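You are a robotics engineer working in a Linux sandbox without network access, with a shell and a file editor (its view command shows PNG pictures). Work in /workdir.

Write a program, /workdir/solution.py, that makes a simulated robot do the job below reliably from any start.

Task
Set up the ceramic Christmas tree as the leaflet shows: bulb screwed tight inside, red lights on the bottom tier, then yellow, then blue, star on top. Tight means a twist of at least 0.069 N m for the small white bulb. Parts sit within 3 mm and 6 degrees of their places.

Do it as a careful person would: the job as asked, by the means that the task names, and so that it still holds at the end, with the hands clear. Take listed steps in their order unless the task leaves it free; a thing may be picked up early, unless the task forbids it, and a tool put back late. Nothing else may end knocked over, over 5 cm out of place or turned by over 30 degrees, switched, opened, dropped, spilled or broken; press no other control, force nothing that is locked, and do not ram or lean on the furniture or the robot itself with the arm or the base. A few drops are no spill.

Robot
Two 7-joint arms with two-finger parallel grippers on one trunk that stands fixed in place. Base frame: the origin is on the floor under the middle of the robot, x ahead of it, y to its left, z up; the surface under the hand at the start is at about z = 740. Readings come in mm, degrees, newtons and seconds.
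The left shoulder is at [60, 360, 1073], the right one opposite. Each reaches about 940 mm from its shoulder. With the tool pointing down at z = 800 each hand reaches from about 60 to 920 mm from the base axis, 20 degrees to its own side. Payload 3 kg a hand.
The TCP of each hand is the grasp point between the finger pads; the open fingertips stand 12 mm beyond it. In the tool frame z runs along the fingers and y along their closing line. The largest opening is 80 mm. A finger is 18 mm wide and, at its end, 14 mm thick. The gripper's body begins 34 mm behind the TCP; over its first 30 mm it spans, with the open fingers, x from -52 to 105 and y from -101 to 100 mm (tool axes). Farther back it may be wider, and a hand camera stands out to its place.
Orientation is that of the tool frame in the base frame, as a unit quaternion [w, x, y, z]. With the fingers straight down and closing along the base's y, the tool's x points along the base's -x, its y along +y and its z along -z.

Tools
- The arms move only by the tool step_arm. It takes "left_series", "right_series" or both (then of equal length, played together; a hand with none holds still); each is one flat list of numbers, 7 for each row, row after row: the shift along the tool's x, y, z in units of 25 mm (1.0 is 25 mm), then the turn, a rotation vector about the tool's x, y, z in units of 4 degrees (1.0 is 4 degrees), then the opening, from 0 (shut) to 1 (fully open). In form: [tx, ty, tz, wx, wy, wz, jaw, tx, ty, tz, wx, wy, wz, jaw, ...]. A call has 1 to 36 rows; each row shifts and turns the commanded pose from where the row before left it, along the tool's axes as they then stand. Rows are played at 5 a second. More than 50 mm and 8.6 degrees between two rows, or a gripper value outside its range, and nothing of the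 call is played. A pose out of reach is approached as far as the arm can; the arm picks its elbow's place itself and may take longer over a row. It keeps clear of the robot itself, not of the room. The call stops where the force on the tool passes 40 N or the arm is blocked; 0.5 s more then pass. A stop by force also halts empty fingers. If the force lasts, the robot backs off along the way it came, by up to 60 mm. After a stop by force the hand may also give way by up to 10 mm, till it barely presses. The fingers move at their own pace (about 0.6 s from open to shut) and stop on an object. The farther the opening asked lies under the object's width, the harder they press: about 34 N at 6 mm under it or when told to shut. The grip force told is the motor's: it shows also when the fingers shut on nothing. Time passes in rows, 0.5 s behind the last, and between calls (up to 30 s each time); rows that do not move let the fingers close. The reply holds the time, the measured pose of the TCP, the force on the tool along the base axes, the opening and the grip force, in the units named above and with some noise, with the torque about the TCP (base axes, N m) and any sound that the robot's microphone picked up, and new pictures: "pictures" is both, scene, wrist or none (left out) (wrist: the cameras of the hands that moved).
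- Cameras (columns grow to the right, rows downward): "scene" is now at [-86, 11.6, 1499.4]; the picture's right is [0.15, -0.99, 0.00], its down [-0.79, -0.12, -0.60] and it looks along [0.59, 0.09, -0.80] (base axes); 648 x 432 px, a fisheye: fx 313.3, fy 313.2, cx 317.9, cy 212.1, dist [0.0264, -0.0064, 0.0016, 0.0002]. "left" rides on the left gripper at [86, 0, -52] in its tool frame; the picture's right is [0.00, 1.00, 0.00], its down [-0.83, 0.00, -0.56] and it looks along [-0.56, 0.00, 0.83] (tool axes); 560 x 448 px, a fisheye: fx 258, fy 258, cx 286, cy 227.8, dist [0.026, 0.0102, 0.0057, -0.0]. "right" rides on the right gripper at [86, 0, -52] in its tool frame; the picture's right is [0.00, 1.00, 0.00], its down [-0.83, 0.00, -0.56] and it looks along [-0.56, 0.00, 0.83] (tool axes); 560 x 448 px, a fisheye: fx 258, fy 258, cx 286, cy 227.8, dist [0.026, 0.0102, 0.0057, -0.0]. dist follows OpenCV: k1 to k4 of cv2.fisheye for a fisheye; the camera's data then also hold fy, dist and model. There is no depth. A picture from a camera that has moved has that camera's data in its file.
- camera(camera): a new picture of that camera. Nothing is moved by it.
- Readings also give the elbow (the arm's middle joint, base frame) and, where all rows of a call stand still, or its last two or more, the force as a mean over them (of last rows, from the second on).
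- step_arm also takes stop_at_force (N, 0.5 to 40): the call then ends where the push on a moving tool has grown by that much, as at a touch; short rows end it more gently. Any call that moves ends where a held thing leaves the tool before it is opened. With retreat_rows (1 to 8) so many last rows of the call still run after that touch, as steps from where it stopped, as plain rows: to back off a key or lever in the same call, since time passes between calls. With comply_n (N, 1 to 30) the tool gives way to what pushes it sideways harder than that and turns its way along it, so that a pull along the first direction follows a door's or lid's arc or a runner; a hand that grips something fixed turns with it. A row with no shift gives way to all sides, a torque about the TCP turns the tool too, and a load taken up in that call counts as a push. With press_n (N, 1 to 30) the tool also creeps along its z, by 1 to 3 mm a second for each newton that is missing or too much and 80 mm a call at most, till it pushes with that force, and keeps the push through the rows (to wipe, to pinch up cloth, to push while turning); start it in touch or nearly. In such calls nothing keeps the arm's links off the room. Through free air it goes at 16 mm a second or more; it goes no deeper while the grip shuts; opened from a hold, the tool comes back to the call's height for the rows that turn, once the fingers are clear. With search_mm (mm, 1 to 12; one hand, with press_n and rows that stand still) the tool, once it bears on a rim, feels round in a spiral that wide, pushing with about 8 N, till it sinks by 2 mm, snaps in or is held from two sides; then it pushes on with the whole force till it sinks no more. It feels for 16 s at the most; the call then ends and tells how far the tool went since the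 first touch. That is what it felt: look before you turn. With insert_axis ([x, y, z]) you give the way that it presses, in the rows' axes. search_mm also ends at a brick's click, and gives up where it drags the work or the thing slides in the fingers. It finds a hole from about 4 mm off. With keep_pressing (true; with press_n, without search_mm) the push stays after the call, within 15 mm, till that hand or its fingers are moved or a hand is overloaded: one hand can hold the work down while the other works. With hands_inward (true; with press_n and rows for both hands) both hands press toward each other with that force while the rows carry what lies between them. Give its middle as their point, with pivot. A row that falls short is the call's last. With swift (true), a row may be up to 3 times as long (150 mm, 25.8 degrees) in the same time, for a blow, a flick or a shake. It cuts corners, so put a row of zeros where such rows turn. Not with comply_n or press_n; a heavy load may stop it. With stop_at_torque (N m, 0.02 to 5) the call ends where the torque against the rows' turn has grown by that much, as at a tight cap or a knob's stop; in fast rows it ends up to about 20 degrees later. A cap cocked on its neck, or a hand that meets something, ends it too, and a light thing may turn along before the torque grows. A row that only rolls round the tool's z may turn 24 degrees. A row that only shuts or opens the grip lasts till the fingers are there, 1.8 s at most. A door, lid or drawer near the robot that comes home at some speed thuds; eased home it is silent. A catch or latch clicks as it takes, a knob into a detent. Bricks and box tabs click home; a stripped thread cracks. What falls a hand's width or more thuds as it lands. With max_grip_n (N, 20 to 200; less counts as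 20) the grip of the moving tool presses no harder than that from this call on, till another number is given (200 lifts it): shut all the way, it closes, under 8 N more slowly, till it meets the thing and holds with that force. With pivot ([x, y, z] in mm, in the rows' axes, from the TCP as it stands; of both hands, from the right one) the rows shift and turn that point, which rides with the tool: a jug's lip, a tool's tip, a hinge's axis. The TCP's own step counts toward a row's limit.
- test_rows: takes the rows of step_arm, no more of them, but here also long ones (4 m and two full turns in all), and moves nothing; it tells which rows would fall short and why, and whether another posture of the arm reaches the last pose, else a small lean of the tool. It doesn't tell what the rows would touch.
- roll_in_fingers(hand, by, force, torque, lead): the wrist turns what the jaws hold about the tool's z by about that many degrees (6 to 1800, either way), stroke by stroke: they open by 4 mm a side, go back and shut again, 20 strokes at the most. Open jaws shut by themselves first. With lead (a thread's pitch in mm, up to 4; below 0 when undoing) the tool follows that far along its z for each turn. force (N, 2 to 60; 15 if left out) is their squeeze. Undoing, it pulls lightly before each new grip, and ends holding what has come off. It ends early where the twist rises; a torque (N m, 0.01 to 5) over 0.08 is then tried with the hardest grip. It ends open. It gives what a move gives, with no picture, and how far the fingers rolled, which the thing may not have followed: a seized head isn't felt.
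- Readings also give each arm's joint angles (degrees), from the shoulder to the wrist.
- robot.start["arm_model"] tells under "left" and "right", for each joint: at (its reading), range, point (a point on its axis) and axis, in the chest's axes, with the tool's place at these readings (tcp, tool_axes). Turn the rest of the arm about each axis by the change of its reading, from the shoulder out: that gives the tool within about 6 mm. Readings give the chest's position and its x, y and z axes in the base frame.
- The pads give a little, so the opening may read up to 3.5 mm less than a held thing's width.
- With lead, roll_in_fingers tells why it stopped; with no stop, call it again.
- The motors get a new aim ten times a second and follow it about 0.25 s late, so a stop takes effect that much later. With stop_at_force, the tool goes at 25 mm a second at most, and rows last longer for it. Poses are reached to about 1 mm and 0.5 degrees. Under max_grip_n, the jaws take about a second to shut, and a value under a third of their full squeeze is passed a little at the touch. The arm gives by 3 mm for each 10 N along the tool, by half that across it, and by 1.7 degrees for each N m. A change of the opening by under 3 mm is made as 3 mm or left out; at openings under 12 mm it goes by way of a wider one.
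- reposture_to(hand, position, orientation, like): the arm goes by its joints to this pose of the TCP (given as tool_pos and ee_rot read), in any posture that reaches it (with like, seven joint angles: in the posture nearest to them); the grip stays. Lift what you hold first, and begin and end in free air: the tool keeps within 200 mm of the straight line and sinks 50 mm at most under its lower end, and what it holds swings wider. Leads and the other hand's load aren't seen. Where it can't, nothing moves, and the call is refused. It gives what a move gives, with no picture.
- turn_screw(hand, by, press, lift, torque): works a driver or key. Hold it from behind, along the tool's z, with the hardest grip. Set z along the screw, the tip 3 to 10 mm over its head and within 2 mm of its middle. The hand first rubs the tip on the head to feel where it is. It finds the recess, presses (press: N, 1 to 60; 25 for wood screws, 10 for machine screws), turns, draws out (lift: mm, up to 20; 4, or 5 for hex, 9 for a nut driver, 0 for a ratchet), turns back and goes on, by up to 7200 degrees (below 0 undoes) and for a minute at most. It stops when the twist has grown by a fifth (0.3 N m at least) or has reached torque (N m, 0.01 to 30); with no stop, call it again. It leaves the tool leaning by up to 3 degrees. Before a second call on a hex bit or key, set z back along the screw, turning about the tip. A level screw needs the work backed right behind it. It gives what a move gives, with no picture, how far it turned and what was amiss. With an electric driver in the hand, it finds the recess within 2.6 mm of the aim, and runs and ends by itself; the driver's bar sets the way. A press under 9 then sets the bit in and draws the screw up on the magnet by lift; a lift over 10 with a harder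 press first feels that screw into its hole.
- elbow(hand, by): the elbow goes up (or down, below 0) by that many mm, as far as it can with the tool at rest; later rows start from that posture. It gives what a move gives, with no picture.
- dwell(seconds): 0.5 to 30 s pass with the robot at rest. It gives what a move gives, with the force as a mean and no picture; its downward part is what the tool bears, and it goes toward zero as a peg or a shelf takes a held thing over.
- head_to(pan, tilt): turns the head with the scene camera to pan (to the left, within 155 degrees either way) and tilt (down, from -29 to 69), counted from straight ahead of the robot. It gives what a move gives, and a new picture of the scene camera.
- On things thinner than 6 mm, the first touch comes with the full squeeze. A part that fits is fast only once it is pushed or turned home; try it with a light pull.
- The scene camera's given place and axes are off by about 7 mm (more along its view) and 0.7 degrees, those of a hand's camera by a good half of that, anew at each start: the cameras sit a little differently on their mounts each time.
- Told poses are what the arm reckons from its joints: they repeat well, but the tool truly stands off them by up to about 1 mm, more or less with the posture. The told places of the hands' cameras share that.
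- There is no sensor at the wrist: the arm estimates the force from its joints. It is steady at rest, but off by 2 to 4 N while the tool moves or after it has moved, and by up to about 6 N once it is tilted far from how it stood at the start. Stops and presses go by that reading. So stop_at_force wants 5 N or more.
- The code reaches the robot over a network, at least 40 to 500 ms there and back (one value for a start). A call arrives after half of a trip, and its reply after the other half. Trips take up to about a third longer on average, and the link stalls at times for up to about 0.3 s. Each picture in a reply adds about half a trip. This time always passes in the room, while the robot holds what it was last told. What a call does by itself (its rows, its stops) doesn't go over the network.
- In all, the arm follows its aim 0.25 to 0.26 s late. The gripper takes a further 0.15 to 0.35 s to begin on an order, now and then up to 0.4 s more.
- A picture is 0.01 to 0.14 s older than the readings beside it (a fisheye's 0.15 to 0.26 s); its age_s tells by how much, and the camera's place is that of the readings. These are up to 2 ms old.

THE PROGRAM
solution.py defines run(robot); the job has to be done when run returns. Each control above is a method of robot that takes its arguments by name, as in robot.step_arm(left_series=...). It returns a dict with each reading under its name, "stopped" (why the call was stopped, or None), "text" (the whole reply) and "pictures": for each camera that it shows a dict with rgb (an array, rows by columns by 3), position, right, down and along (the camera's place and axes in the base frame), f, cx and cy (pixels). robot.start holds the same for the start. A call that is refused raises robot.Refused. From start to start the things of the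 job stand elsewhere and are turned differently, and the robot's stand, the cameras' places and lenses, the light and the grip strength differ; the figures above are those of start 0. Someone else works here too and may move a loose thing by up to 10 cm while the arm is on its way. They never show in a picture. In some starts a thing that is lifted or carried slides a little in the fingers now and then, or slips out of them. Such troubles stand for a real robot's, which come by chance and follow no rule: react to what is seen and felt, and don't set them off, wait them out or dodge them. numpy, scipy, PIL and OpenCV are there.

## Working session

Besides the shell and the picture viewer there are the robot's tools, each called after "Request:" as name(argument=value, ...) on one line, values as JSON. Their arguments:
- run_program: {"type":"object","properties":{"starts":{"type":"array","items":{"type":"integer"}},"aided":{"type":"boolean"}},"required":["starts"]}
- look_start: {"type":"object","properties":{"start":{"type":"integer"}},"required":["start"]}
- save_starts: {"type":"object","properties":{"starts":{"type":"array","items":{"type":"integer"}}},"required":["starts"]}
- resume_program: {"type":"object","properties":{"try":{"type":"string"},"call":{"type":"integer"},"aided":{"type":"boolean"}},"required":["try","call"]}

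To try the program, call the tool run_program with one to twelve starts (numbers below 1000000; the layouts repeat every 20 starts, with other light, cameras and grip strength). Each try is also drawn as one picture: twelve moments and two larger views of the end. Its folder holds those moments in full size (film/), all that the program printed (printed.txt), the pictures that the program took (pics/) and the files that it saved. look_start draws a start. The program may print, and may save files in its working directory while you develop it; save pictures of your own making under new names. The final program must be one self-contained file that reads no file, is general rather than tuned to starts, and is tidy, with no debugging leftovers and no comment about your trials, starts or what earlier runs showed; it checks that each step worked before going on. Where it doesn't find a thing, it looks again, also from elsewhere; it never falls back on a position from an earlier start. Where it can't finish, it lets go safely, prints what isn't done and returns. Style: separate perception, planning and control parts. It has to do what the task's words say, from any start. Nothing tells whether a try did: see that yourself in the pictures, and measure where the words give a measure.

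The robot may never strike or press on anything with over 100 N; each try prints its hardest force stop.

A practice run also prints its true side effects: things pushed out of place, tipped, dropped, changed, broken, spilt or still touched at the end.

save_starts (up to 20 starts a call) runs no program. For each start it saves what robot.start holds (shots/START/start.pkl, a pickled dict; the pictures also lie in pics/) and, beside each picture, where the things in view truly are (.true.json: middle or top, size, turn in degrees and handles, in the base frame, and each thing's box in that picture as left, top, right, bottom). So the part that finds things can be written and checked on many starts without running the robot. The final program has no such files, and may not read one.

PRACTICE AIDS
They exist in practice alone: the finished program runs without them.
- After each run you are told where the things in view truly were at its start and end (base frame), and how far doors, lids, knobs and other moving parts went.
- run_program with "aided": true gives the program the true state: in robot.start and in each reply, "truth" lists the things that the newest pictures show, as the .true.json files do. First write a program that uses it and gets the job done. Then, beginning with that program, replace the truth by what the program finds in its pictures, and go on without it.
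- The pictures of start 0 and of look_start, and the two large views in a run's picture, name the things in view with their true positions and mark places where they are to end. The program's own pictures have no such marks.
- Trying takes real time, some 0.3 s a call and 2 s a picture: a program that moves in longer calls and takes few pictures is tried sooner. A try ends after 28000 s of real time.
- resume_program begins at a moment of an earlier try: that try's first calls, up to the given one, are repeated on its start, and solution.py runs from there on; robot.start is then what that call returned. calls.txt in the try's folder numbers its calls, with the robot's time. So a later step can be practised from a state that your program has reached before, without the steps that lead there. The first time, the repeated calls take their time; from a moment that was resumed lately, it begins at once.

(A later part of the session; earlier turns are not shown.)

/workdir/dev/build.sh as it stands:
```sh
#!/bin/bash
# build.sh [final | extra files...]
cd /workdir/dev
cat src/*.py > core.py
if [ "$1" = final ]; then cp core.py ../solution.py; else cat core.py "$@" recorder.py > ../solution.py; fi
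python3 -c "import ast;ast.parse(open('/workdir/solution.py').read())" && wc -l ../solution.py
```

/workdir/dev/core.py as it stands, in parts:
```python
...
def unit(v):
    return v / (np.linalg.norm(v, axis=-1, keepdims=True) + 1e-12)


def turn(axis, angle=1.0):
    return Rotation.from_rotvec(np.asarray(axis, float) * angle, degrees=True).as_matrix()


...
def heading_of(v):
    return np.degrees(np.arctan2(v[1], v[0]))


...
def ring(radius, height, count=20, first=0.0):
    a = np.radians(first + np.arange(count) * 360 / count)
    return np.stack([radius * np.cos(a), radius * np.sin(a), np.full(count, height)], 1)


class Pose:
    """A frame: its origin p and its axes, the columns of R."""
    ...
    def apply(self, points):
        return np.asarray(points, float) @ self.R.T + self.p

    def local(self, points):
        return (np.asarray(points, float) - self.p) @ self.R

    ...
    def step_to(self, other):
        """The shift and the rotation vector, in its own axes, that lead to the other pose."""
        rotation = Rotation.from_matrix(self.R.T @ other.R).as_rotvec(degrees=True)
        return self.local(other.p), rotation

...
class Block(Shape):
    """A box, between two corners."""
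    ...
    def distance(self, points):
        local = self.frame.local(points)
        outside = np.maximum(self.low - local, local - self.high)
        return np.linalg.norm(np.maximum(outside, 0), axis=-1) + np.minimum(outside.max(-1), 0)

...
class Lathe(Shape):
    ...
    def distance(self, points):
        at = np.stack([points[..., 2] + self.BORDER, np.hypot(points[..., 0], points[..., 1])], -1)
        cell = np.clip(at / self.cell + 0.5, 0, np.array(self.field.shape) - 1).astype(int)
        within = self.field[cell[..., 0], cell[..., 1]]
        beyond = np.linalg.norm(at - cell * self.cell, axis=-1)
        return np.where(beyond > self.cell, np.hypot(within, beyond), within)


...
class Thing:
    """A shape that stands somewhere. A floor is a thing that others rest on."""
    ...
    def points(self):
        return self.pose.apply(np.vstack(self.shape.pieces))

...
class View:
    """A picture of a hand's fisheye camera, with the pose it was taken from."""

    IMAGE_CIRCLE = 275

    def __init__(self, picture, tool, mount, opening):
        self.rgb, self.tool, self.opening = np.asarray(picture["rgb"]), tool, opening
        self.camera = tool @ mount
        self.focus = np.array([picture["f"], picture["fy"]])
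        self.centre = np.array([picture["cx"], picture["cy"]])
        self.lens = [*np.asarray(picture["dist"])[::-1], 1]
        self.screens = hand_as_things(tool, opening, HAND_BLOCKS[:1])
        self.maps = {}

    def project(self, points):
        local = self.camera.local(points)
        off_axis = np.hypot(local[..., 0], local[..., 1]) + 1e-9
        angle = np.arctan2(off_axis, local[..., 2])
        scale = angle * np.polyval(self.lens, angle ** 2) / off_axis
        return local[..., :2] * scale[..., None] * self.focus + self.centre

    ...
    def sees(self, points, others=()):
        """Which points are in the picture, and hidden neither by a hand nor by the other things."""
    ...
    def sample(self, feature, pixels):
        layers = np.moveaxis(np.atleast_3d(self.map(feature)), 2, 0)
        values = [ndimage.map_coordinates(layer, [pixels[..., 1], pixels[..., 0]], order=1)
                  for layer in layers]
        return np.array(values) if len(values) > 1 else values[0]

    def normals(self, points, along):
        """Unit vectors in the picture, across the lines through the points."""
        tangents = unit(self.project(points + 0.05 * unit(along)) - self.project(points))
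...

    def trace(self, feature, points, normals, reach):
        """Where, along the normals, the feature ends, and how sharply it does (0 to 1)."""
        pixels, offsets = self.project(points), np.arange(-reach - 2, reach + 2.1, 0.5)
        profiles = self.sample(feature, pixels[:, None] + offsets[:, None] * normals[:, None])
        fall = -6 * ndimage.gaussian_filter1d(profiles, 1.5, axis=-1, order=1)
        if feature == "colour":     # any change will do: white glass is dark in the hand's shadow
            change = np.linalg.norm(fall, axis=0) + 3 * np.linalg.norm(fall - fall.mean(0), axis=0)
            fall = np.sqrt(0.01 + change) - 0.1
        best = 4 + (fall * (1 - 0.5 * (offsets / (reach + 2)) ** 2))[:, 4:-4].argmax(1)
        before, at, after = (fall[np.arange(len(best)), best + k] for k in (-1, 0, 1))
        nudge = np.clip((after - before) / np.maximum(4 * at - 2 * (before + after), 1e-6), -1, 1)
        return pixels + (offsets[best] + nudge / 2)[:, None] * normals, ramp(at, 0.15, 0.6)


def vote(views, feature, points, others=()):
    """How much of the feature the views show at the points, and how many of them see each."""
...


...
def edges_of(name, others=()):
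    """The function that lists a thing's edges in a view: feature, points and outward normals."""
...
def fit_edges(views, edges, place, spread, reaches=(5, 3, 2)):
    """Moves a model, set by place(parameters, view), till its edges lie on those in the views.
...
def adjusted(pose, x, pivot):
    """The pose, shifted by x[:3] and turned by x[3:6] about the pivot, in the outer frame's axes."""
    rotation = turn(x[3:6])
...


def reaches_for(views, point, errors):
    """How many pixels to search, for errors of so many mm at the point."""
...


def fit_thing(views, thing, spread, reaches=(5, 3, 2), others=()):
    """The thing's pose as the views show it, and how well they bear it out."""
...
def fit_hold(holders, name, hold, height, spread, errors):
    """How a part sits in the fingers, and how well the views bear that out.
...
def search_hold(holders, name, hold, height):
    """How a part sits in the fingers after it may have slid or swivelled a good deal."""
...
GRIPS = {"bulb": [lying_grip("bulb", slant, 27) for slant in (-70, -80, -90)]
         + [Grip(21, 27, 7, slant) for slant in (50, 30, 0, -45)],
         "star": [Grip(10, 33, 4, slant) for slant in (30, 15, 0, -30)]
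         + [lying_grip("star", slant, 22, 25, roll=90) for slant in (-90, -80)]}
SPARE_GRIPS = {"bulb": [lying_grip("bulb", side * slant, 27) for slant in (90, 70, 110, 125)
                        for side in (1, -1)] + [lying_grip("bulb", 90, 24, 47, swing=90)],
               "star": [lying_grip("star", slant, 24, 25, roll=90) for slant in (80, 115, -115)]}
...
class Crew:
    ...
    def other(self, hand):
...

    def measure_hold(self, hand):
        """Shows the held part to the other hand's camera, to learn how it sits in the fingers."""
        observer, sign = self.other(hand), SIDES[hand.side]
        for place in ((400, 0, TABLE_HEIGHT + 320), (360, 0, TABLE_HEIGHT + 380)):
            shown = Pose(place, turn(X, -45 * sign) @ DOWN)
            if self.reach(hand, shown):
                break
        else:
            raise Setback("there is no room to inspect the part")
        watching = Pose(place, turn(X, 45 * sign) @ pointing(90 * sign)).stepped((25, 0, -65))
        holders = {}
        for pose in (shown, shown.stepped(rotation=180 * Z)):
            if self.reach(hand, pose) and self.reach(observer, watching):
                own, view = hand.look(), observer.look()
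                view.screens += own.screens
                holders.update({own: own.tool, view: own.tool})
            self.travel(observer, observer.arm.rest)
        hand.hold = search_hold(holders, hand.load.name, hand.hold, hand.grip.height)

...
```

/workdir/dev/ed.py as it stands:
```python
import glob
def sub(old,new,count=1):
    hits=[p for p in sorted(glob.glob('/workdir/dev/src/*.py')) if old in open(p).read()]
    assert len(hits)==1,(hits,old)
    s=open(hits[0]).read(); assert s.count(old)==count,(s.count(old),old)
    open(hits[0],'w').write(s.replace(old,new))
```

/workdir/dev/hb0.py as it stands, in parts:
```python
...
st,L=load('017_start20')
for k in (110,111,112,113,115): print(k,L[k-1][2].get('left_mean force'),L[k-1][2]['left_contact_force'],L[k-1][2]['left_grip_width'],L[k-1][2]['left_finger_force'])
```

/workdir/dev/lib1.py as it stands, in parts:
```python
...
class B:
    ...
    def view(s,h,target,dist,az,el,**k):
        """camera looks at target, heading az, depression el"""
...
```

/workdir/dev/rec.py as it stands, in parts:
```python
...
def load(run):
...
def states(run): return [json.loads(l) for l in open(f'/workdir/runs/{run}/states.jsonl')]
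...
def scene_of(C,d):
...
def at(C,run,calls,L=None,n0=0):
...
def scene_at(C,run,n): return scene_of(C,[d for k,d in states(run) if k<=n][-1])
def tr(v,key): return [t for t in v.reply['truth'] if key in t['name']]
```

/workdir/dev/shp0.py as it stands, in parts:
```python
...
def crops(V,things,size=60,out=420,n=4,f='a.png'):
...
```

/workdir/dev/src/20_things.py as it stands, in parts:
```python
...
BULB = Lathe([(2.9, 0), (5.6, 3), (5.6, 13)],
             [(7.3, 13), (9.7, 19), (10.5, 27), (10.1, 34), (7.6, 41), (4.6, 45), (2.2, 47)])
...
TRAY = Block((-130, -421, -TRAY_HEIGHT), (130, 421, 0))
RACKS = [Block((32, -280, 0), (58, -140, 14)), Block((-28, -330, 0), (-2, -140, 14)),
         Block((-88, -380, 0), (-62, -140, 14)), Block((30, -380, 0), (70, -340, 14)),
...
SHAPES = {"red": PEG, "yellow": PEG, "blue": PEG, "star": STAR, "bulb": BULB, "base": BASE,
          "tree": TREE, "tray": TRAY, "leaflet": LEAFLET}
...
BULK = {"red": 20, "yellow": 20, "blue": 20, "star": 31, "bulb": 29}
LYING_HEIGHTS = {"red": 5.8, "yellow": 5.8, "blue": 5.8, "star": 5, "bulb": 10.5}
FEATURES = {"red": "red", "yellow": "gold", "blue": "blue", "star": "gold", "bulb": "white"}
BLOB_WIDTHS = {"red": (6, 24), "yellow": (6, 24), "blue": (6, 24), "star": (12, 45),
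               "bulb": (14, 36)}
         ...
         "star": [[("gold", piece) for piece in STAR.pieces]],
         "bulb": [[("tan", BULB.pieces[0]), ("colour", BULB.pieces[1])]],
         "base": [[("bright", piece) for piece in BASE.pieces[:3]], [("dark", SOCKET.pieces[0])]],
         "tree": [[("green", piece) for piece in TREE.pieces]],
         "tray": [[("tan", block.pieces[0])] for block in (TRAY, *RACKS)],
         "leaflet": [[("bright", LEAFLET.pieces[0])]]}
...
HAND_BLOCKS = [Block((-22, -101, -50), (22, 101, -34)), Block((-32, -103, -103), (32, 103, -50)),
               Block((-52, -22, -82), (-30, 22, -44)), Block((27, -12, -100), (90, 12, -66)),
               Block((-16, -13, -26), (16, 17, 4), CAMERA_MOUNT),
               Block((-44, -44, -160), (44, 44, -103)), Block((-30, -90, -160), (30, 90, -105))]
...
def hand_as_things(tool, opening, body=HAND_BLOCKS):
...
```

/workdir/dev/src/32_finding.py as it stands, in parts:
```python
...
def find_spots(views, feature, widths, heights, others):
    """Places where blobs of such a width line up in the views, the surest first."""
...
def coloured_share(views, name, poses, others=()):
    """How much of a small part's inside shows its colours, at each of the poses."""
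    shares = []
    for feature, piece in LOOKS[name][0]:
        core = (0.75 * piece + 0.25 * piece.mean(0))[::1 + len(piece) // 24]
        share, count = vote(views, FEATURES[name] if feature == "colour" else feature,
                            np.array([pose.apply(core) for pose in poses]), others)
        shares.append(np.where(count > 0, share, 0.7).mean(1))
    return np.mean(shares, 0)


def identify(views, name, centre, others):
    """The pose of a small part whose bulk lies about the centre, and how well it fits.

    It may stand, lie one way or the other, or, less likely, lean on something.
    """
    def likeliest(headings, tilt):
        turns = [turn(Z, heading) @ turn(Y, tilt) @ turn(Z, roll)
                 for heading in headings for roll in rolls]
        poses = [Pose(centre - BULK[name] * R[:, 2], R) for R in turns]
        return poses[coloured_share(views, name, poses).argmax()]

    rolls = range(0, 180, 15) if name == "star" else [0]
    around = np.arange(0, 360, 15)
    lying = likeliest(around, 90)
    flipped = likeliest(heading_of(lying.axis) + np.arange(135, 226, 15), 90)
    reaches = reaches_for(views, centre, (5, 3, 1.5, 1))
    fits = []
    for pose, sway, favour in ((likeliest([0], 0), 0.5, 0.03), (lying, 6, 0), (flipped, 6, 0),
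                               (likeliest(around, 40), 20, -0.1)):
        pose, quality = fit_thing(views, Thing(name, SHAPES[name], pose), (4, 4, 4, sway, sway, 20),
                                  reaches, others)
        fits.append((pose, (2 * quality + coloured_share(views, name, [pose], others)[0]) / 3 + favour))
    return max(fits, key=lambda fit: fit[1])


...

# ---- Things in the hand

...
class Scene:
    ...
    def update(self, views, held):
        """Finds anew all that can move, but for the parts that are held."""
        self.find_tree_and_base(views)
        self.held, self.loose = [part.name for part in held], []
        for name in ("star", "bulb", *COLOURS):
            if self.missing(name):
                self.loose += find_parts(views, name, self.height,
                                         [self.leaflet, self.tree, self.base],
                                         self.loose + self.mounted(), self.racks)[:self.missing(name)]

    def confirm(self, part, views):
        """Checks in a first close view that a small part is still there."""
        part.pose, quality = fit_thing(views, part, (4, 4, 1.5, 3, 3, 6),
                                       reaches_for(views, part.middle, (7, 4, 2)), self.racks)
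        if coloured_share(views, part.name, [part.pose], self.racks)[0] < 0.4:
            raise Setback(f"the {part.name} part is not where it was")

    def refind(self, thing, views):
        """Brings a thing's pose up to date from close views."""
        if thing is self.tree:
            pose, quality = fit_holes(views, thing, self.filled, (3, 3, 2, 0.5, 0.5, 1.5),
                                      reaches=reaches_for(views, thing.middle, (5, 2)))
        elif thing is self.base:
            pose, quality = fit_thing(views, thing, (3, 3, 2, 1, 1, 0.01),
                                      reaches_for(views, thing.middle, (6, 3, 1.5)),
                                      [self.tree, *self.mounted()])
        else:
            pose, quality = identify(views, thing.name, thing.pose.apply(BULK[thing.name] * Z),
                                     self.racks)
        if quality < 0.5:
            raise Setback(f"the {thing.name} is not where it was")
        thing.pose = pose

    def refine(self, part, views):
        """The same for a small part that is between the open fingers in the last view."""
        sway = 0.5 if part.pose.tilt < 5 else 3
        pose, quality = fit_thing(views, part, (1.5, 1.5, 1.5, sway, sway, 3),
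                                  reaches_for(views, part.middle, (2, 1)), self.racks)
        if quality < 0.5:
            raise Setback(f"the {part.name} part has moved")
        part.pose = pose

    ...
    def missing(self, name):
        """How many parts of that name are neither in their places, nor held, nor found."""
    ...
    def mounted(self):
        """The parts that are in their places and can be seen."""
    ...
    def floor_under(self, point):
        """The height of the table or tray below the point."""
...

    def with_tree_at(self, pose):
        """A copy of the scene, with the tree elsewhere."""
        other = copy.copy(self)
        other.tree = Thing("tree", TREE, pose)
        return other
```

View /workdir/dev/a.png

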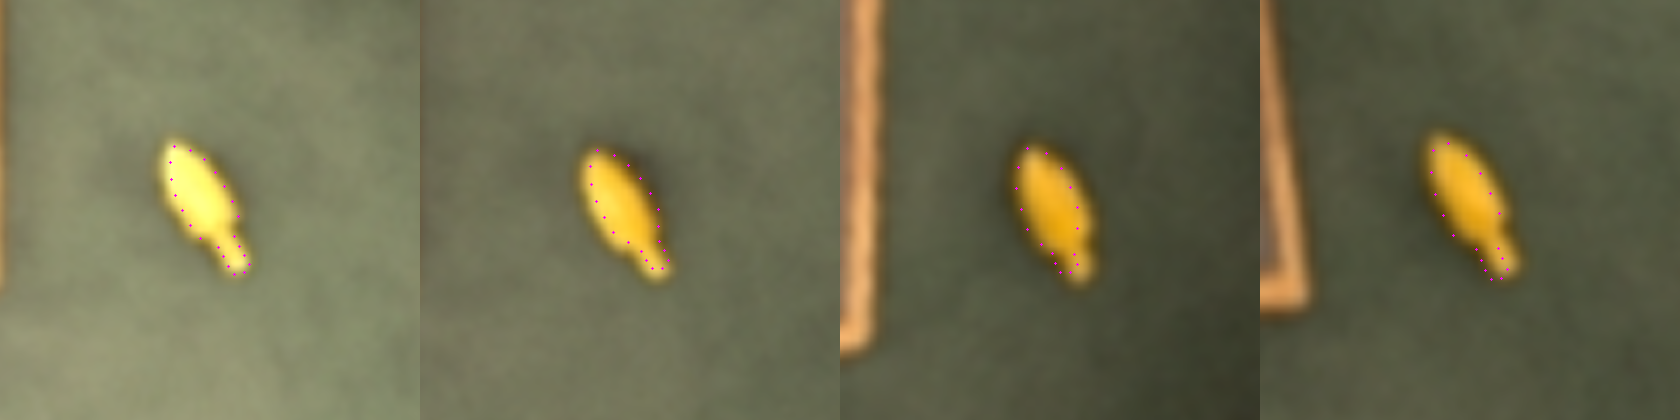

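```bash
cd /workdir/dev; python3 - <<'EOF'
from ed import sub
import re
s=open('src/32_finding.py').read()
a=s.index('def identify('); b=s.index('# ---- Things in the hand')
s=s[:a]+'''def identify(views, name, centre, floors, others):
    """The pose of a small part whose bulk lies about the centre, and how well it fits.

    Most likely it stands or lies on one of the floors; it may also be raised, or lean.
    """
    def likeliest(headings, tilt, height):
        turns = [turn(Z, heading) @ turn(Y, tilt) @ turn(Z, roll)
                 for heading in headings for roll in rolls]
        poses = [Pose((*centre[:2], height) - BULK[name] * R[:, 2], R) for R in turns]
        return poses[coloured_share(views, name, poses).argmax()]

    def consider(tilt, height, rise, sway, favour):
        guesses = [likeliest(np.arange(0, 360, 15) if tilt else [0], tilt, height)]
        if tilt == 90:
            flipped = heading_of(guesses[0].axis) + np.arange(135, 226, 15)
            guesses.append(likeliest(flipped, tilt, height))
        for guess in guesses:
            pose, quality = fit_thing(views, Thing(name, SHAPES[name], guess),
                                      (4, 4, rise, sway, sway, 20), reaches, others)
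            share = coloured_share(views, name, [pose], others)[0]
            fits.append((pose, (2 * quality + share) / 3 + favour))

    rolls = range(0, 180, 15) if name == "star" else [0]
    reaches, fits = reaches_for(views, centre, (5, 3, 1.5, 1)), []
    for floor in floors:
        for tilt, height, sway in ((0, BULK[name], 0.3), (90, LYING_HEIGHTS[name], 1)):
            if abs(floor + height - centre[2]) < 10:
                consider(tilt, floor + height, 0.5, sway, 0.03)
    if name == "star" or not any(quality > 0.9 for _, quality in fits):
        consider(0, centre[2], 4, 0.5, 0)
        consider(90, centre[2], 4, 6, -0.04)
        consider(40, centre[2], 4, 20, -0.12)
    return max(fits, key=lambda fit: fit[1])


'''+s[b:]
open('src/32_finding.py','w').write(s)
sub('''                self.loose += find_parts(views, name, self.height,
                                         [self.leaflet, self.tree, self.base],
                                         self.loose + self.mounted(), self.racks)[:self.missing(name)]
''','''                self.loose += self.find_parts(views, name)[:self.missing(name)]

    def find_parts(self, views, name):
        """The parts of that name that the views show apart from the known things, surest first."""
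        large, small = [self.leaflet, self.tree, self.base], self.loose + self.mounted()
        found, parts = [], []
        for spot in find_spots(views, FEATURES[name], BLOB_WIDTHS[name],
                               self.height + np.arange(3, 250, 2), large):
            open_views = [view for view in views if view.sees(spot[None], large)[0]]
            if len(open_views) < 2 or min(thing.distance(spot) for thing in large + small) < 3:
                continue
            pose, quality = identify(open_views, name, spot, self.floors_near(spot), self.racks)
            part = Thing(name, SHAPES[name], pose)
            if quality > 0.45 and min(thing.distance(part.points()).min() for thing in large) > -3:
                found.append((quality, part))
        for _, part in sorted(found, key=lambda pair: -pair[0]):
            if all(other.distance(part.middle) > 2 for other in small + parts):
                parts.append(part)
        return parts
''')
sub('''            pose, quality = identify(views, thing.name, thing.pose.apply(BULK[thing.name] * Z),
                                     self.racks)
''','''            bulk = thing.pose.apply(BULK[thing.name] * Z)
            pose, quality = identify(views, thing.name, bulk, self.floors_near(bulk), self.racks)
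''')
sub('''        part.pose, quality = fit_thing(views, part, (4, 4, 1.5, 3, 3, 6),''','''        part.pose, quality = fit_thing(views, part, (4, 4, 0.5, 1, 1, 6),''')
sub('''        sway = 0.5 if part.pose.tilt < 5 else 3
        pose, quality = fit_thing(views, part, (1.5, 1.5, 1.5, sway, sway, 3),''','''        sway = 0.3 if part.pose.tilt < 5 else 1.5
        pose, quality = fit_thing(views, part, (1.5, 1.5, 0.6, sway, sway, 3),''')
sub('''    def with_tree_at(self, pose):''','''    def floors_near(self, point):
        return {self.floor_under(point + offset) for offset in ring(7, 0, 8)}

    def with_tree_at(self, pose):''')
sub('''        pixels, offsets = self.project(points), np.arange(-reach - 2, reach + 2.1, 0.5)
        profiles = self.sample(feature, pixels[:, None] + offsets[:, None] * normals[:, None])
        fall = -6 * ndimage.gaussian_filter1d(profiles, 1.5, axis=-1, order=1)
        if feature == "colour":     # any change will do: white glass is dark in the hand's shadow
            change = np.linalg.norm(fall, axis=0) + 3 * np.linalg.norm(fall - fall.mean(0), axis=0)
            fall = np.sqrt(0.01 + change) - 0.1
''','''        def slopes(name):
            profiles = self.sample(name, pixels[:, None] + offsets[:, None] * normals[:, None])
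            return 6 * ndimage.gaussian_filter1d(profiles, 1.5, axis=-1, order=1)

        pixels, offsets = self.project(points), np.arange(-reach - 2, reach + 2.1, 0.5)
        share = self.ANY_EDGE.get(feature, 0)
        fall = -slopes(feature) if share < 1 else 0
        if share:
            rgb = slopes("colour")
            change = np.linalg.norm(rgb, axis=0) + 3 * np.linalg.norm(rgb - rgb.mean(0), axis=0)
            fall = fall + share * (np.sqrt(0.01 + change) - 0.1)
''')
sub('''    IMAGE_CIRCLE = 275
''','''    IMAGE_CIRCLE = 275
    # In the hand's shadow a part loses its colour, so any change counts a little as its edge.
    ANY_EDGE = {"white": 1, "red": 0.4, "gold": 0.4, "blue": 0.4}
''')
sub('("colour", BULB.pieces[1])','("white", BULB.pieces[1])')
sub('''        share, count = vote(views, FEATURES[name] if feature == "colour" else feature,
                            np.array([pose.apply(core) for pose in poses]), others)''','''        share, count = vote(views, feature, np.array([pose.apply(core) for pose in poses]), others)''')
sub('''"tray": [[("tan", block.pieces[0])] for block in (TRAY, *RACKS)],''','''"tray": [[("tan", block.pieces[0])] for block in (TRAY_RIM, *RACKS)],''')
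sub('''RACKS = [Block((32''','''TRAY_RIM = Block(TRAY.low, TRAY.high + Z)
RACKS = [Block((32''')
EOF
./build.sh; cat > t_take.py <<'EOF'
# replays the close looks of all picks in the given runs
from sh import *
def takes(run,n0=0):
    st,L=load(run); ST=states(run); n0=ST[0][0] if ST[0][0]>60 else 0
    calls=[k+1+n0 for k,(tool,a,r,stack) in enumerate(L) if not isinstance(r,str) and r['pictures'] and 'take' in stack]
    groups=[]
    for c in calls:
        if groups and c-groups[-1][-1]<=3: groups[-1].append(c)
        else: groups.append([c])
    for g in groups:
        if len(g)>1: yield scene_at(C,run,g[0]),at(C,run,g,L,n0)
if __name__=='__main__':
  data=[x for run in sys.argv[1:] for x in takes(run)]
  for w in (0,.4,.7):
    for f in('red','gold','blue'): View.ANY_EDGE[f]=w
    E=[]
    for S,V in data:
        goal=V[1].tool.apply((0,0,48)); part=copy.copy(min(S.loose,key=lambda p:np.linalg.norm(p.middle-goal)))
        t=min(tr(V[1],part.name),key=lambda t:np.linalg.norm(goal-t['centre']))
        try:
            S.confirm(part,V[:1]); b=part.pose.apply(BULK[part.name]*Z); part.pose,q=identify(V[:2],part.name,b,S.floors_near(b),S.racks); e1=part.middle-t['centre']
            if len(V)>2: S.refine(part,V)
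            e=part.middle-t['centre']; E.append(np.r_[e1,e])
            if w==.4: print(V[0].call,part.name,'q%.2f'%q,e1.round(1),e.round(1),part.pose.tilt.round(1),t['tilt'])
        except Setback as s: print(V[0].call,s)
    print(w,np.mean(E,0).round(2),np.std(E,0).round(2))
EOF
python3 t_take.py 017_start20 017_start21 018_start20; python3 t_surv.py 2>&1 | cut -c1-50
```

```text
2066 ../solution.py
0 [-0.18 -0.76  0.59 -0.19 -0.78  0.41] [0.99 0.89 0.46 0.79 0.72 0.77]
48 bulb q0.79 [-0.7 -3.3  1. ] [ 0.1 -2.3 -0.1] 89.9 90
84 yellow q0.95 [-0.8 -1.7  0.6] [ 0.1 -1.7 -0.4] 0.1 0
48 bulb q0.81 [1.6 0.1 1.2] [0.9 0.1 0.6] 90.4 90
102 red q0.88 [-0.3  0.8  0.6] [ 0.4  0.4 -0.2] 0.2 0
147 yellow q0.93 [0.1 0.3 0.5] [-0.4  0.2  0.3] 0.2 0
128 red q0.93 [ 0.4 -1.7  0.3] [ 0.3 -1.8 -0. ] 0.2 0
150 red q0.95 [-2.7 -1.1  0.3] [-1.8 -1.2 -0.2] 0.2 0
191 red q1.00 [ 1.1 -0.7  0.4] [-0.3 -1.  -0.4] 0.1 0
216 red q1.00 [ 0.2 -0.3  0.6] [ 1.  -0.6  0.3] 0.1 0
264 red q1.00 [-0.9 -0.5  1.1] [-0.8 -0.7  1.6] 0.1 0
317 yellow q0.85 [-0.8 -0.2 -1.1] [-0.6 -1.6 -0.2] 0.3 0
472 yellow q0.78 [ 0.3 -0.7  0.9] [ 0.3 -0.7  0.9] 0.2 0
481 yellow q0.81 [-3.7 -2.7 -2.1] [-3.7 -2.7 -2.1] 0.1 0
490 yellow q0.92 [ 0.5 -0.1  1. ] [-0.3  0.2  2.6] 0.0 0
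535 yellow q0.76 [ 0.3 -0.6  0.8] [ 0.3 -0.6  0.8] 0.2 0
544 yellow q0.78 [-5.1 -0.9 -3. ] [-5.1 -0.9 -3. ] 0.0 0
553 yellow q0.80 [ 2.6 -0.8  3.2] [ 2.1 -0.8  3.5] 111.8 0
598 yellow q0.92 [ 0.1 -1.3  0.4] [-0.9 -0.6 -0.2] 0.2 0
0.4 [-0.44 -0.86  0.38 -0.47 -0.91  0.21] [1.78 0.99 1.3  1.63 0.85 1.44]
0.7 [-0.38 -0.79  0.42 -0.42 -0.83  0.22] [1.38 0.89 0.84 1.21 0.73 0.98]
Traceback (most recent call last):
  File "/workdir/dev/t_surv.py", line 24, in <modu
    tree=find_tree(V,table,(),[leaf]); out+=[tree]
TypeError: find_tree() takes 3 positional argument
```

```bash
cd /workdir/dev; sed -i 's/find_tree(V,table,(),\[leaf\])/find_tree(V,table,[leaf])[0]/' t_surv.py; python3 t_surv.py 2>&1 | cut -c1-50;  cat > t_hold.py <<'EOF'
from sh import *
def holds(run):
    st,L=load(run); ST=states(run); n0=ST[0][0] if ST[0][0]>60 else 0
    for (n,d),(n2,_) in zip(ST,ST[1:]+[(n0+len(L),0)]):
        for side,h in d['hands'].items():
            if h['load']:
                name,p,g,hold=h['load']; grip=(GRIPS[name]+SPARE_GRIPS[name])[g]
                calls=[c for c in range(n+1,n2+1) if not isinstance(L[c-1-n0][2],str) and side in L[c-1-n0][2]['pictures'] and L[c-1-n0][2][side+'_finger_force']>8]
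                V=at(C,run,calls,L,n0)
                for v in V: v.stack=L[v.call-1-n0][3]
                yield scene_of(C,d),name,g,grip,Pose(*hold),V
if __name__=='__main__':
  for run in sys.argv[1:]:
    for S,name,g,grip,hold,V in holds(run):
        print(name,'g%d'%g)
        for v in V[:9]:
            s='  %d %-12s'%(v.call,[x for x in v.stack if x in('insert','measure_hold','survey')][0])
            v.screens=hand_as_things(v.tool,v.opening-3,HAND_BLOCKS[:1])
            contact=hold.apply(grip.height*Z); ray=unit(contact-v.tool.local(v.camera.p)); across=np.cross(Y,ray)
            for w in (0,.4):
                for f in('red','gold','blue'): View.ANY_EDGE[f]=w
                pl=lambda x,view:view.tool@adjusted(hold,np.r_[x[0]*across+x[1]*ray+x[2]*Y,0,x[3],0],contact)
                x,q=fit_edges([v],edges_of(name,[S.tree]),pl,(3,.5,.3,1),reaches_for([v],v.tool.p,(4,2,1)))
                s+=' | %5.1f %5.1f %5.1f %5.1f q%.2f'%(*x,q)
            print(s)
EOF
python3 t_hold.py 017_start20 017_start21 018_start20
```

```text
20 tray [ 0.1 -1.8  0.7] 0.0 leaf [766.  -1. 740.]
21 tray [-0.2  0.3  1.5] 0.0 leaf [766. 189. 742.]
22 tray [-0.8 -1.6  0.6] 0.2 leaf [855. 165. 740.]
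23 tray [ 2.6 -0.9  0.3] -0.5 leaf [751.  48. 740.
26 tray [ 1.  -1.6  0.4] 0.0 leaf [769. 101. 740.]
30 tray [ 0.3 -1.4  0.7] 0.1 leaf [816.  61. 741.]
31 tray [ 0.4 -1.6  0.7] -0.0 leaf [783.  90. 741.
32 tray [-0.6 -0.3  0.9] 0.0 leaf [822.  35. 741.]
33 tray [0.1 0.5 1.2] -0.2 leaf [750. -58. 741.] 2
34 tray [ 3.1 -1.2  0.9] -0.4 leaf [772. -70. 740.
36 tray [-0.4 -1.5 -0. ] 0.2 leaf [835. 257. 740.]
37 tray [-1.4 -0.5  1.2] 0.3 leaf [761. -36. 741.]
bulb g0
  59 insert       |   1.9  -0.6   0.2  -2.4 q0.64 |   1.9  -0.6   0.2  -2.4 q0.64
  60 insert       |  -0.0  -0.0  -0.1  -0.3 q0.80 |  -0.0  -0.0  -0.1  -0.3 q0.80
  63 insert       |  -0.5  -0.2  -0.0  -0.9 q0.92 |  -0.5  -0.2  -0.0  -0.9 q0.92
bulb g0
  59 insert       |   3.0  -0.2   0.5  -0.8 q0.56 |   3.0  -0.2   0.5  -0.8 q0.56
  60 insert       |   2.2   0.3   0.1   1.6 q0.98 |   2.2   0.3   0.1   1.6 q0.98
  65 measure_hold |   2.1   0.4  -0.0   2.1 q0.91 |   2.1   0.4  -0.0   2.1 q0.91
  72 measure_hold |   2.5   0.4  -0.0   1.8 q0.86 |   2.5   0.4  -0.0   1.8 q0.86
  78 insert       |   3.0   0.3   0.4   1.7 q0.62 |   3.0   0.3   0.4   1.7 q0.62
  79 insert       |   3.2   0.4   0.2   0.8 q0.71 |   3.2   0.4   0.2   0.8 q0.71
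  82 insert       |   2.1   0.1  -0.0   0.9 q0.98 |   2.1   0.1  -0.0   0.9 q0.98
red g0
  138 insert       |   0.3   0.1  -0.0  -0.3 q0.97 |   0.2   0.1  -0.0  -0.2 q0.97
  139 insert       |   0.3   0.1  -0.1  -0.3 q0.97 |   0.3   0.1  -0.0  -0.3 q0.97
  142 insert       |  -0.1  -0.1  -0.0  -0.2 q0.56 |  -0.2  -0.2  -0.1  -0.2 q0.59
red g1
  161 insert       |  -0.2   0.2   0.1  -0.6 q0.81 |  -0.2   0.2   0.1  -0.6 q0.81
  162 insert       |   0.1   0.3  -0.1  -0.6 q0.86 |   0.1   0.3  -0.1  -0.6 q0.95
  166 measure_hold |   0.0   0.3  -0.1  -0.5 q0.97 |  -0.1   0.2  -0.1  -0.5 q0.97
  173 measure_hold |  -0.4   0.2   0.2  -0.4 q0.94 |  -0.4   0.2   0.2  -0.4 q0.94
  178 insert       |  -0.5   0.2   0.1  -0.6 q0.84 |  -0.5   0.2   0.1  -0.6 q0.84
  179 insert       |  -0.1   0.3  -0.1  -0.6 q0.86 |  -0.2   0.3  -0.1  -0.6 q0.95
  182 insert       |   0.1   0.1   0.1   0.0 q0.67 |   0.0   0.0   0.2  -0.0 q0.59
red g1
  200 insert       |   0.2   0.1  -0.1  -0.5 q0.97 |   0.2   0.1  -0.1  -0.5 q0.97
  201 insert       |   0.2   0.2  -0.1  -0.5 q1.00 |   0.2   0.2  -0.1  -0.5 q1.00
  204 insert       |  -0.3  -0.3  -0.3   0.1 q0.46 |  -0.4  -0.3  -0.1   0.1 q0.59
red g0
  228 insert       |  -0.2   0.2  -0.1  -0.2 q0.97 |  -0.2   0.1  -0.1  -0.2 q1.00
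  229 insert       |  -0.2   0.0   0.0  -0.1 q1.00 |  -0.2   0.0   0.0  -0.1 q1.00
  232 insert       |  -0.6  -0.3  -0.1  -0.2 q0.58 |  -0.6  -0.3  -0.1  -0.2 q0.65
  238 measure_hold |   0.0   0.3  -0.1  -0.1 q1.00 |  -0.1   0.2  -0.1  -0.1 q1.00
  245 measure_hold |   0.4   0.1  -0.0  -0.2 q0.97 |   0.4   0.1  -0.0  -0.2 q1.00
  250 insert       |   1.9   0.2  -0.0  -0.3 q0.95 |   1.8   0.2  -0.0  -0.3 q0.98
  251 insert       |   1.8   0.1   0.0  -0.2 q0.97 |   1.8   0.1   0.0  -0.2 q1.00
  254 insert       |   1.4  -0.2   0.1  -0.1 q0.62 |   1.4  -0.2   0.1  -0.1 q0.62
red g7
  276 insert       |  -0.6   0.1  -0.0  -0.8 q1.00 |  -0.6   0.1  -0.1  -0.8 q1.00
  277 insert       |  -0.7   0.2  -0.0  -0.8 q1.00 |  -0.7   0.2  -0.0  -0.8 q1.00
  280 insert       |  -0.9   0.2  -0.2  -1.2 q0.75 |  -0.9   0.2  -0.3  -1.1 q0.75
  290 measure_hold |   0.2   0.3   0.1  -1.7 q0.69 |  -0.1   0.2  -0.0  -1.2 q0.88
  297 measure_hold |   1.2   0.2   0.0  -1.3 q0.94 |   1.1   0.2  -0.0  -1.2 q1.00
  304 insert       |   0.5   0.1  -0.1  -0.7 q1.00 |   0.5   0.1  -0.1  -0.7 q1.00
  305 insert       |   0.4   0.2   0.0  -0.9 q1.00 |   0.4   0.2  -0.0  -0.9 q1.00
  308 insert       |   0.3   0.2   0.1  -1.3 q0.94 |   0.3   0.2   0.1  -1.3 q0.94
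yellow g0
  326 insert       |   1.7   0.1   0.1  -0.1 q0.86 |   1.7   0.1   0.1  -0.1 q0.88
  327 insert       |   1.3   0.1   0.4  -0.3 q0.76 |   1.3   0.1   0.4  -0.3 q0.79
  330 insert       |   1.4   0.1   0.3  -0.0 q0.32 |   1.4   0.1   0.3  -0.1 q0.34
  337 measure_hold |   1.1   0.4  -0.4  -0.3 q0.50 |   1.1   0.3  -0.3  -0.4 q0.60
  344 measure_hold |   0.8   0.2   0.1  -0.3 q0.90 |   0.8   0.2   0.1  -0.2 q0.90
  349 insert       |   1.5   0.2   0.1  -0.1 q0.85 |   1.5   0.2   0.1  -0.1 q0.85
  350 insert       |   1.4   0.1   0.2  -0.4 q0.76 |   1.4   0.1   0.2  -0.4 q0.76
  353 insert       |   1.3   0.0   0.3  -0.1 q0.33 |   1.3   0.0   0.3  -0.1 q0.37
  359 measure_hold |   1.1   0.4  -0.3  -0.3 q0.47 |   1.1   0.4  -0.4  -0.4 q0.55
yellow g0
yellow g7
  501 insert       |   1.2   0.3   0.2  -1.4 q1.00 |   1.2   0.3   0.2  -1.4 q1.00
  502 insert       |   1.4   0.2   0.2  -1.0 q1.00 |   1.4   0.2   0.2  -1.0 q1.00
  509 measure_hold |   1.5   0.4  -0.2  -2.2 q1.00 |   1.5   0.4  -0.2  -2.2 q1.00
  516 measure_hold |   0.7   0.4   0.1  -1.9 q0.75 |   0.7   0.4   0.1  -1.9 q0.81
  522 insert       |   1.8   0.2   0.2  -1.2 q1.00 |   1.8   0.2   0.1  -1.2 q1.00
  523 insert       |   2.0   0.2   0.2  -0.8 q0.88 |   2.0   0.2   0.2  -0.8 q0.88
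  526 insert       |   1.8   0.2   0.3  -1.1 q1.00 |   1.8   0.2   0.3  -1.1 q1.00
yellow g0
  563 insert       |   0.4   0.2   0.0  -0.0 q0.90 |   0.4   0.2   0.0   0.0 q0.90
  564 insert       |   0.1   0.1  -0.1  -0.1 q0.82 |  -0.0   0.1  -0.1  -0.1 q0.79
  569 measure_hold |   0.7   0.4  -0.0  -0.2 q0.90 |   0.6   0.4  -0.0  -0.2 q0.93
  576 measure_hold |   0.1   0.2   0.0  -0.3 q0.92 |   0.1   0.2   0.0  -0.3 q0.92
  582 insert       |   0.6   0.2  -0.0   0.0 q0.90 |   0.5   0.1  -0.0   0.1 q0.97
  583 insert       |   0.3   0.2  -0.0  -0.2 q0.82 |   0.2   0.1  -0.0  -0.2 q0.85
  586 insert       |   1.0   0.1  -0.2  -0.0 q0.38 |   1.1   0.1  -0.2   0.1 q0.45
yellow g0
  607 insert       |   0.5   0.0   0.3  -0.0 q0.92 |   0.5   0.0   0.3  -0.0 q0.92
  608 insert       |   0.5  -0.2   0.3  -0.1 q0.81 |   0.5  -0.2   0.3  -0.1 q0.78
  616 measure_hold |   0.2   0.3  -0.2  -0.1 q0.62 |  -0.0   0.3  -0.3  -0.4 q0.70
  623 measure_hold |  -0.5   0.2   0.0  -0.3 q0.81 |  -0.6   0.2   0.0  -0.3 q0.81
  628 insert       |   0.6   0.1   0.0  -0.2 q0.94 |   0.5   0.0   0.0  -0.2 q0.94
  629 insert       |   0.4   0.1   0.0  -0.3 q0.91 |   0.4   0.1   0.1  -0.3 q0.91
  632 insert       |   0.5   0.0   0.0  -0.0 q0.43 |   0.5   0.0   0.0  -0.0 q0.43
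```

```bash
cd /workdir/dev; python3 - <<'EOF'
from ed import sub
sub('''        def slopes(name):
            profiles = self.sample(name, pixels[:, None] + offsets[:, None] * normals[:, None])
            return 6 * ndimage.gaussian_filter1d(profiles, 1.5, axis=-1, order=1)

        pixels, offsets = self.project(points), np.arange(-reach - 2, reach + 2.1, 0.5)
        share = self.ANY_EDGE.get(feature, 0)
        fall = -slopes(feature) if share < 1 else 0
        if share:
            rgb = slopes("colour")
            change = np.linalg.norm(rgb, axis=0) + 3 * np.linalg.norm(rgb - rgb.mean(0), axis=0)
            fall = fall + share * (np.sqrt(0.01 + change) - 0.1)
''','''        pixels, offsets = self.project(points), np.arange(-reach - 2, reach + 2.1, 0.5)
        profiles = self.sample("colour" if feature == "white" else feature,
                               pixels[:, None] + offsets[:, None] * normals[:, None])
        fall = -6 * ndimage.gaussian_filter1d(profiles, 1.5, axis=-1, order=1)
        if feature == "white":      # any change will do: white glass is dark in the hand's shadow
            change = np.linalg.norm(fall, axis=0) + 3 * np.linalg.norm(fall - fall.mean(0), axis=0)
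            fall = np.sqrt(0.01 + change) - 0.1
''')
sub('''    # In the hand's shadow a part loses its colour, so any change counts a little as its edge.
    ANY_EDGE = {"white": 1, "red": 0.4, "gold": 0.4, "blue": 0.4}
''','')
sub('TRAY_RIM = Block(TRAY.low, TRAY.high + Z)\n','')
sub('for block in (TRAY_RIM, *RACKS)','for block in (TRAY, *RACKS)')
EOF
./build.sh; sed -i 's/for f in(.red.,.gold.,.blue.): View.ANY_EDGE\[f\]=w/pass/; s/for w in (0,.4,.7)/for w in (.4,)/; s/for w in (0,.4):/for w in (0,):/' t_take.py t_hold.py
cat > t_stat.py <<'EOF'
from t_hold import *
def stations(run):
    st,L=load(run); ST=states(run); n0=ST[0][0] if ST[0][0]>60 else 0
    for S,name,g,grip,hold,V in holds(run):
        own=[v for v in V if 'measure_hold' in v.stack]
        for a,b in zip(own[::2],own[1::2]):
            H={}
            for o in (a,b):
                w=at(C,run,[o.call+1],L,n0)[0]; o.screens=hand_as_things(o.tool,o.opening-3,HAND_BLOCKS[:1]); w.screens+=o.screens; H[o]=o.tool; H[w]=o.tool
            yield name,g,grip,hold,H
if __name__=='__main__':
  VV=[];TT=[]
  for run in sys.argv[1:]:
    for name,g,grip,hold,H in stations(run):
        h=search_hold(H,name,hold,grip.height); c=grip.height*Z
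        h2,q=fit_hold(H,name,h,grip.height,(4,12),(4,3,1.5,1))
        print(list(H)[0].call,name,g,(hold.local(h.apply(c))-c).round(1),hold.step_to(h)[1].round(1),(hold.local(h2.apply(c))-c).round(1),hold.step_to(h2)[1].round(1),round(q,2))
        for v in list(H)[1::2]: VV.append(v); TT.append(Thing(name,SHAPES[name],H[v]@h))
  crops(VV[:20],TT[:20],30,380,4)
EOF
python3 t_stat.py 017_start21 018_start20
```

```text
2059 ../solution.py
65 bulb 0 [-3.6 -0.1 -3.7] [-0.1  2.5  0. ] [-3.6 -0.1 -3.7] [-0.2  2.5  0. ] 0.73
166 red 1 [ 0.7  0.  -0. ] [ 0.  -0.5  0. ] [ 0.7  0.  -0. ] [ 0.1 -0.5  0. ] 0.87
238 red 0 [-0.9 -0.  -0.1] [-0.  -0.8 -0. ] [-0.9 -0.  -0.1] [ 0.  -0.5 -0. ] 0.94
290 red 7 [-0.6  0.2 -3.2] [-0.2 -4.5  0. ] [-0.6  0.2 -3.1] [-0.3 -4.6  0. ] 0.71
337 yellow 0 [ 0.5  0.1 -1. ] [-0.1 -0.5  0. ] [ 0.5  0.1 -1. ] [-0.1 -0.2  0. ] 0.71
359 yellow 0 [ 1.   0.1 -1. ] [-0.   0.3  0. ] [ 1.   0.1 -1. ] [-0.   0.4  0. ] 0.66
382 yellow 0 [ 1.7  0.1 -2.4] [ 0.1 -1.   0. ] [ 1.7  0.1 -2.4] [ 0.2 -0.7  0. ] 0.69
406 yellow 0 [ 2.6  0.1 -2.6] [ 0.  -1.6 -0. ] [ 2.6  0.1 -2.6] [ 0.1 -1.6 -0. ] 0.69
509 yellow 7 [-0.2  0.1 -4.7] [-0.3 -3.1  0. ] [-0.2  0.1 -4.7] [-0.5 -3.1  0. ] 0.81
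569 yellow 0 [-0.1 -0.1 -0.4] [-0.  -1.2 -0. ] [ 0.1 -0.1 -0.4] [-0.  -0.4 -0. ] 0.87
616 yellow 0 [-1.   0.1  0.3] [ 0.1 -5.8  0. ] [-1.   0.   0.3] [ 0.1 -5.9  0. ] 0.66
```

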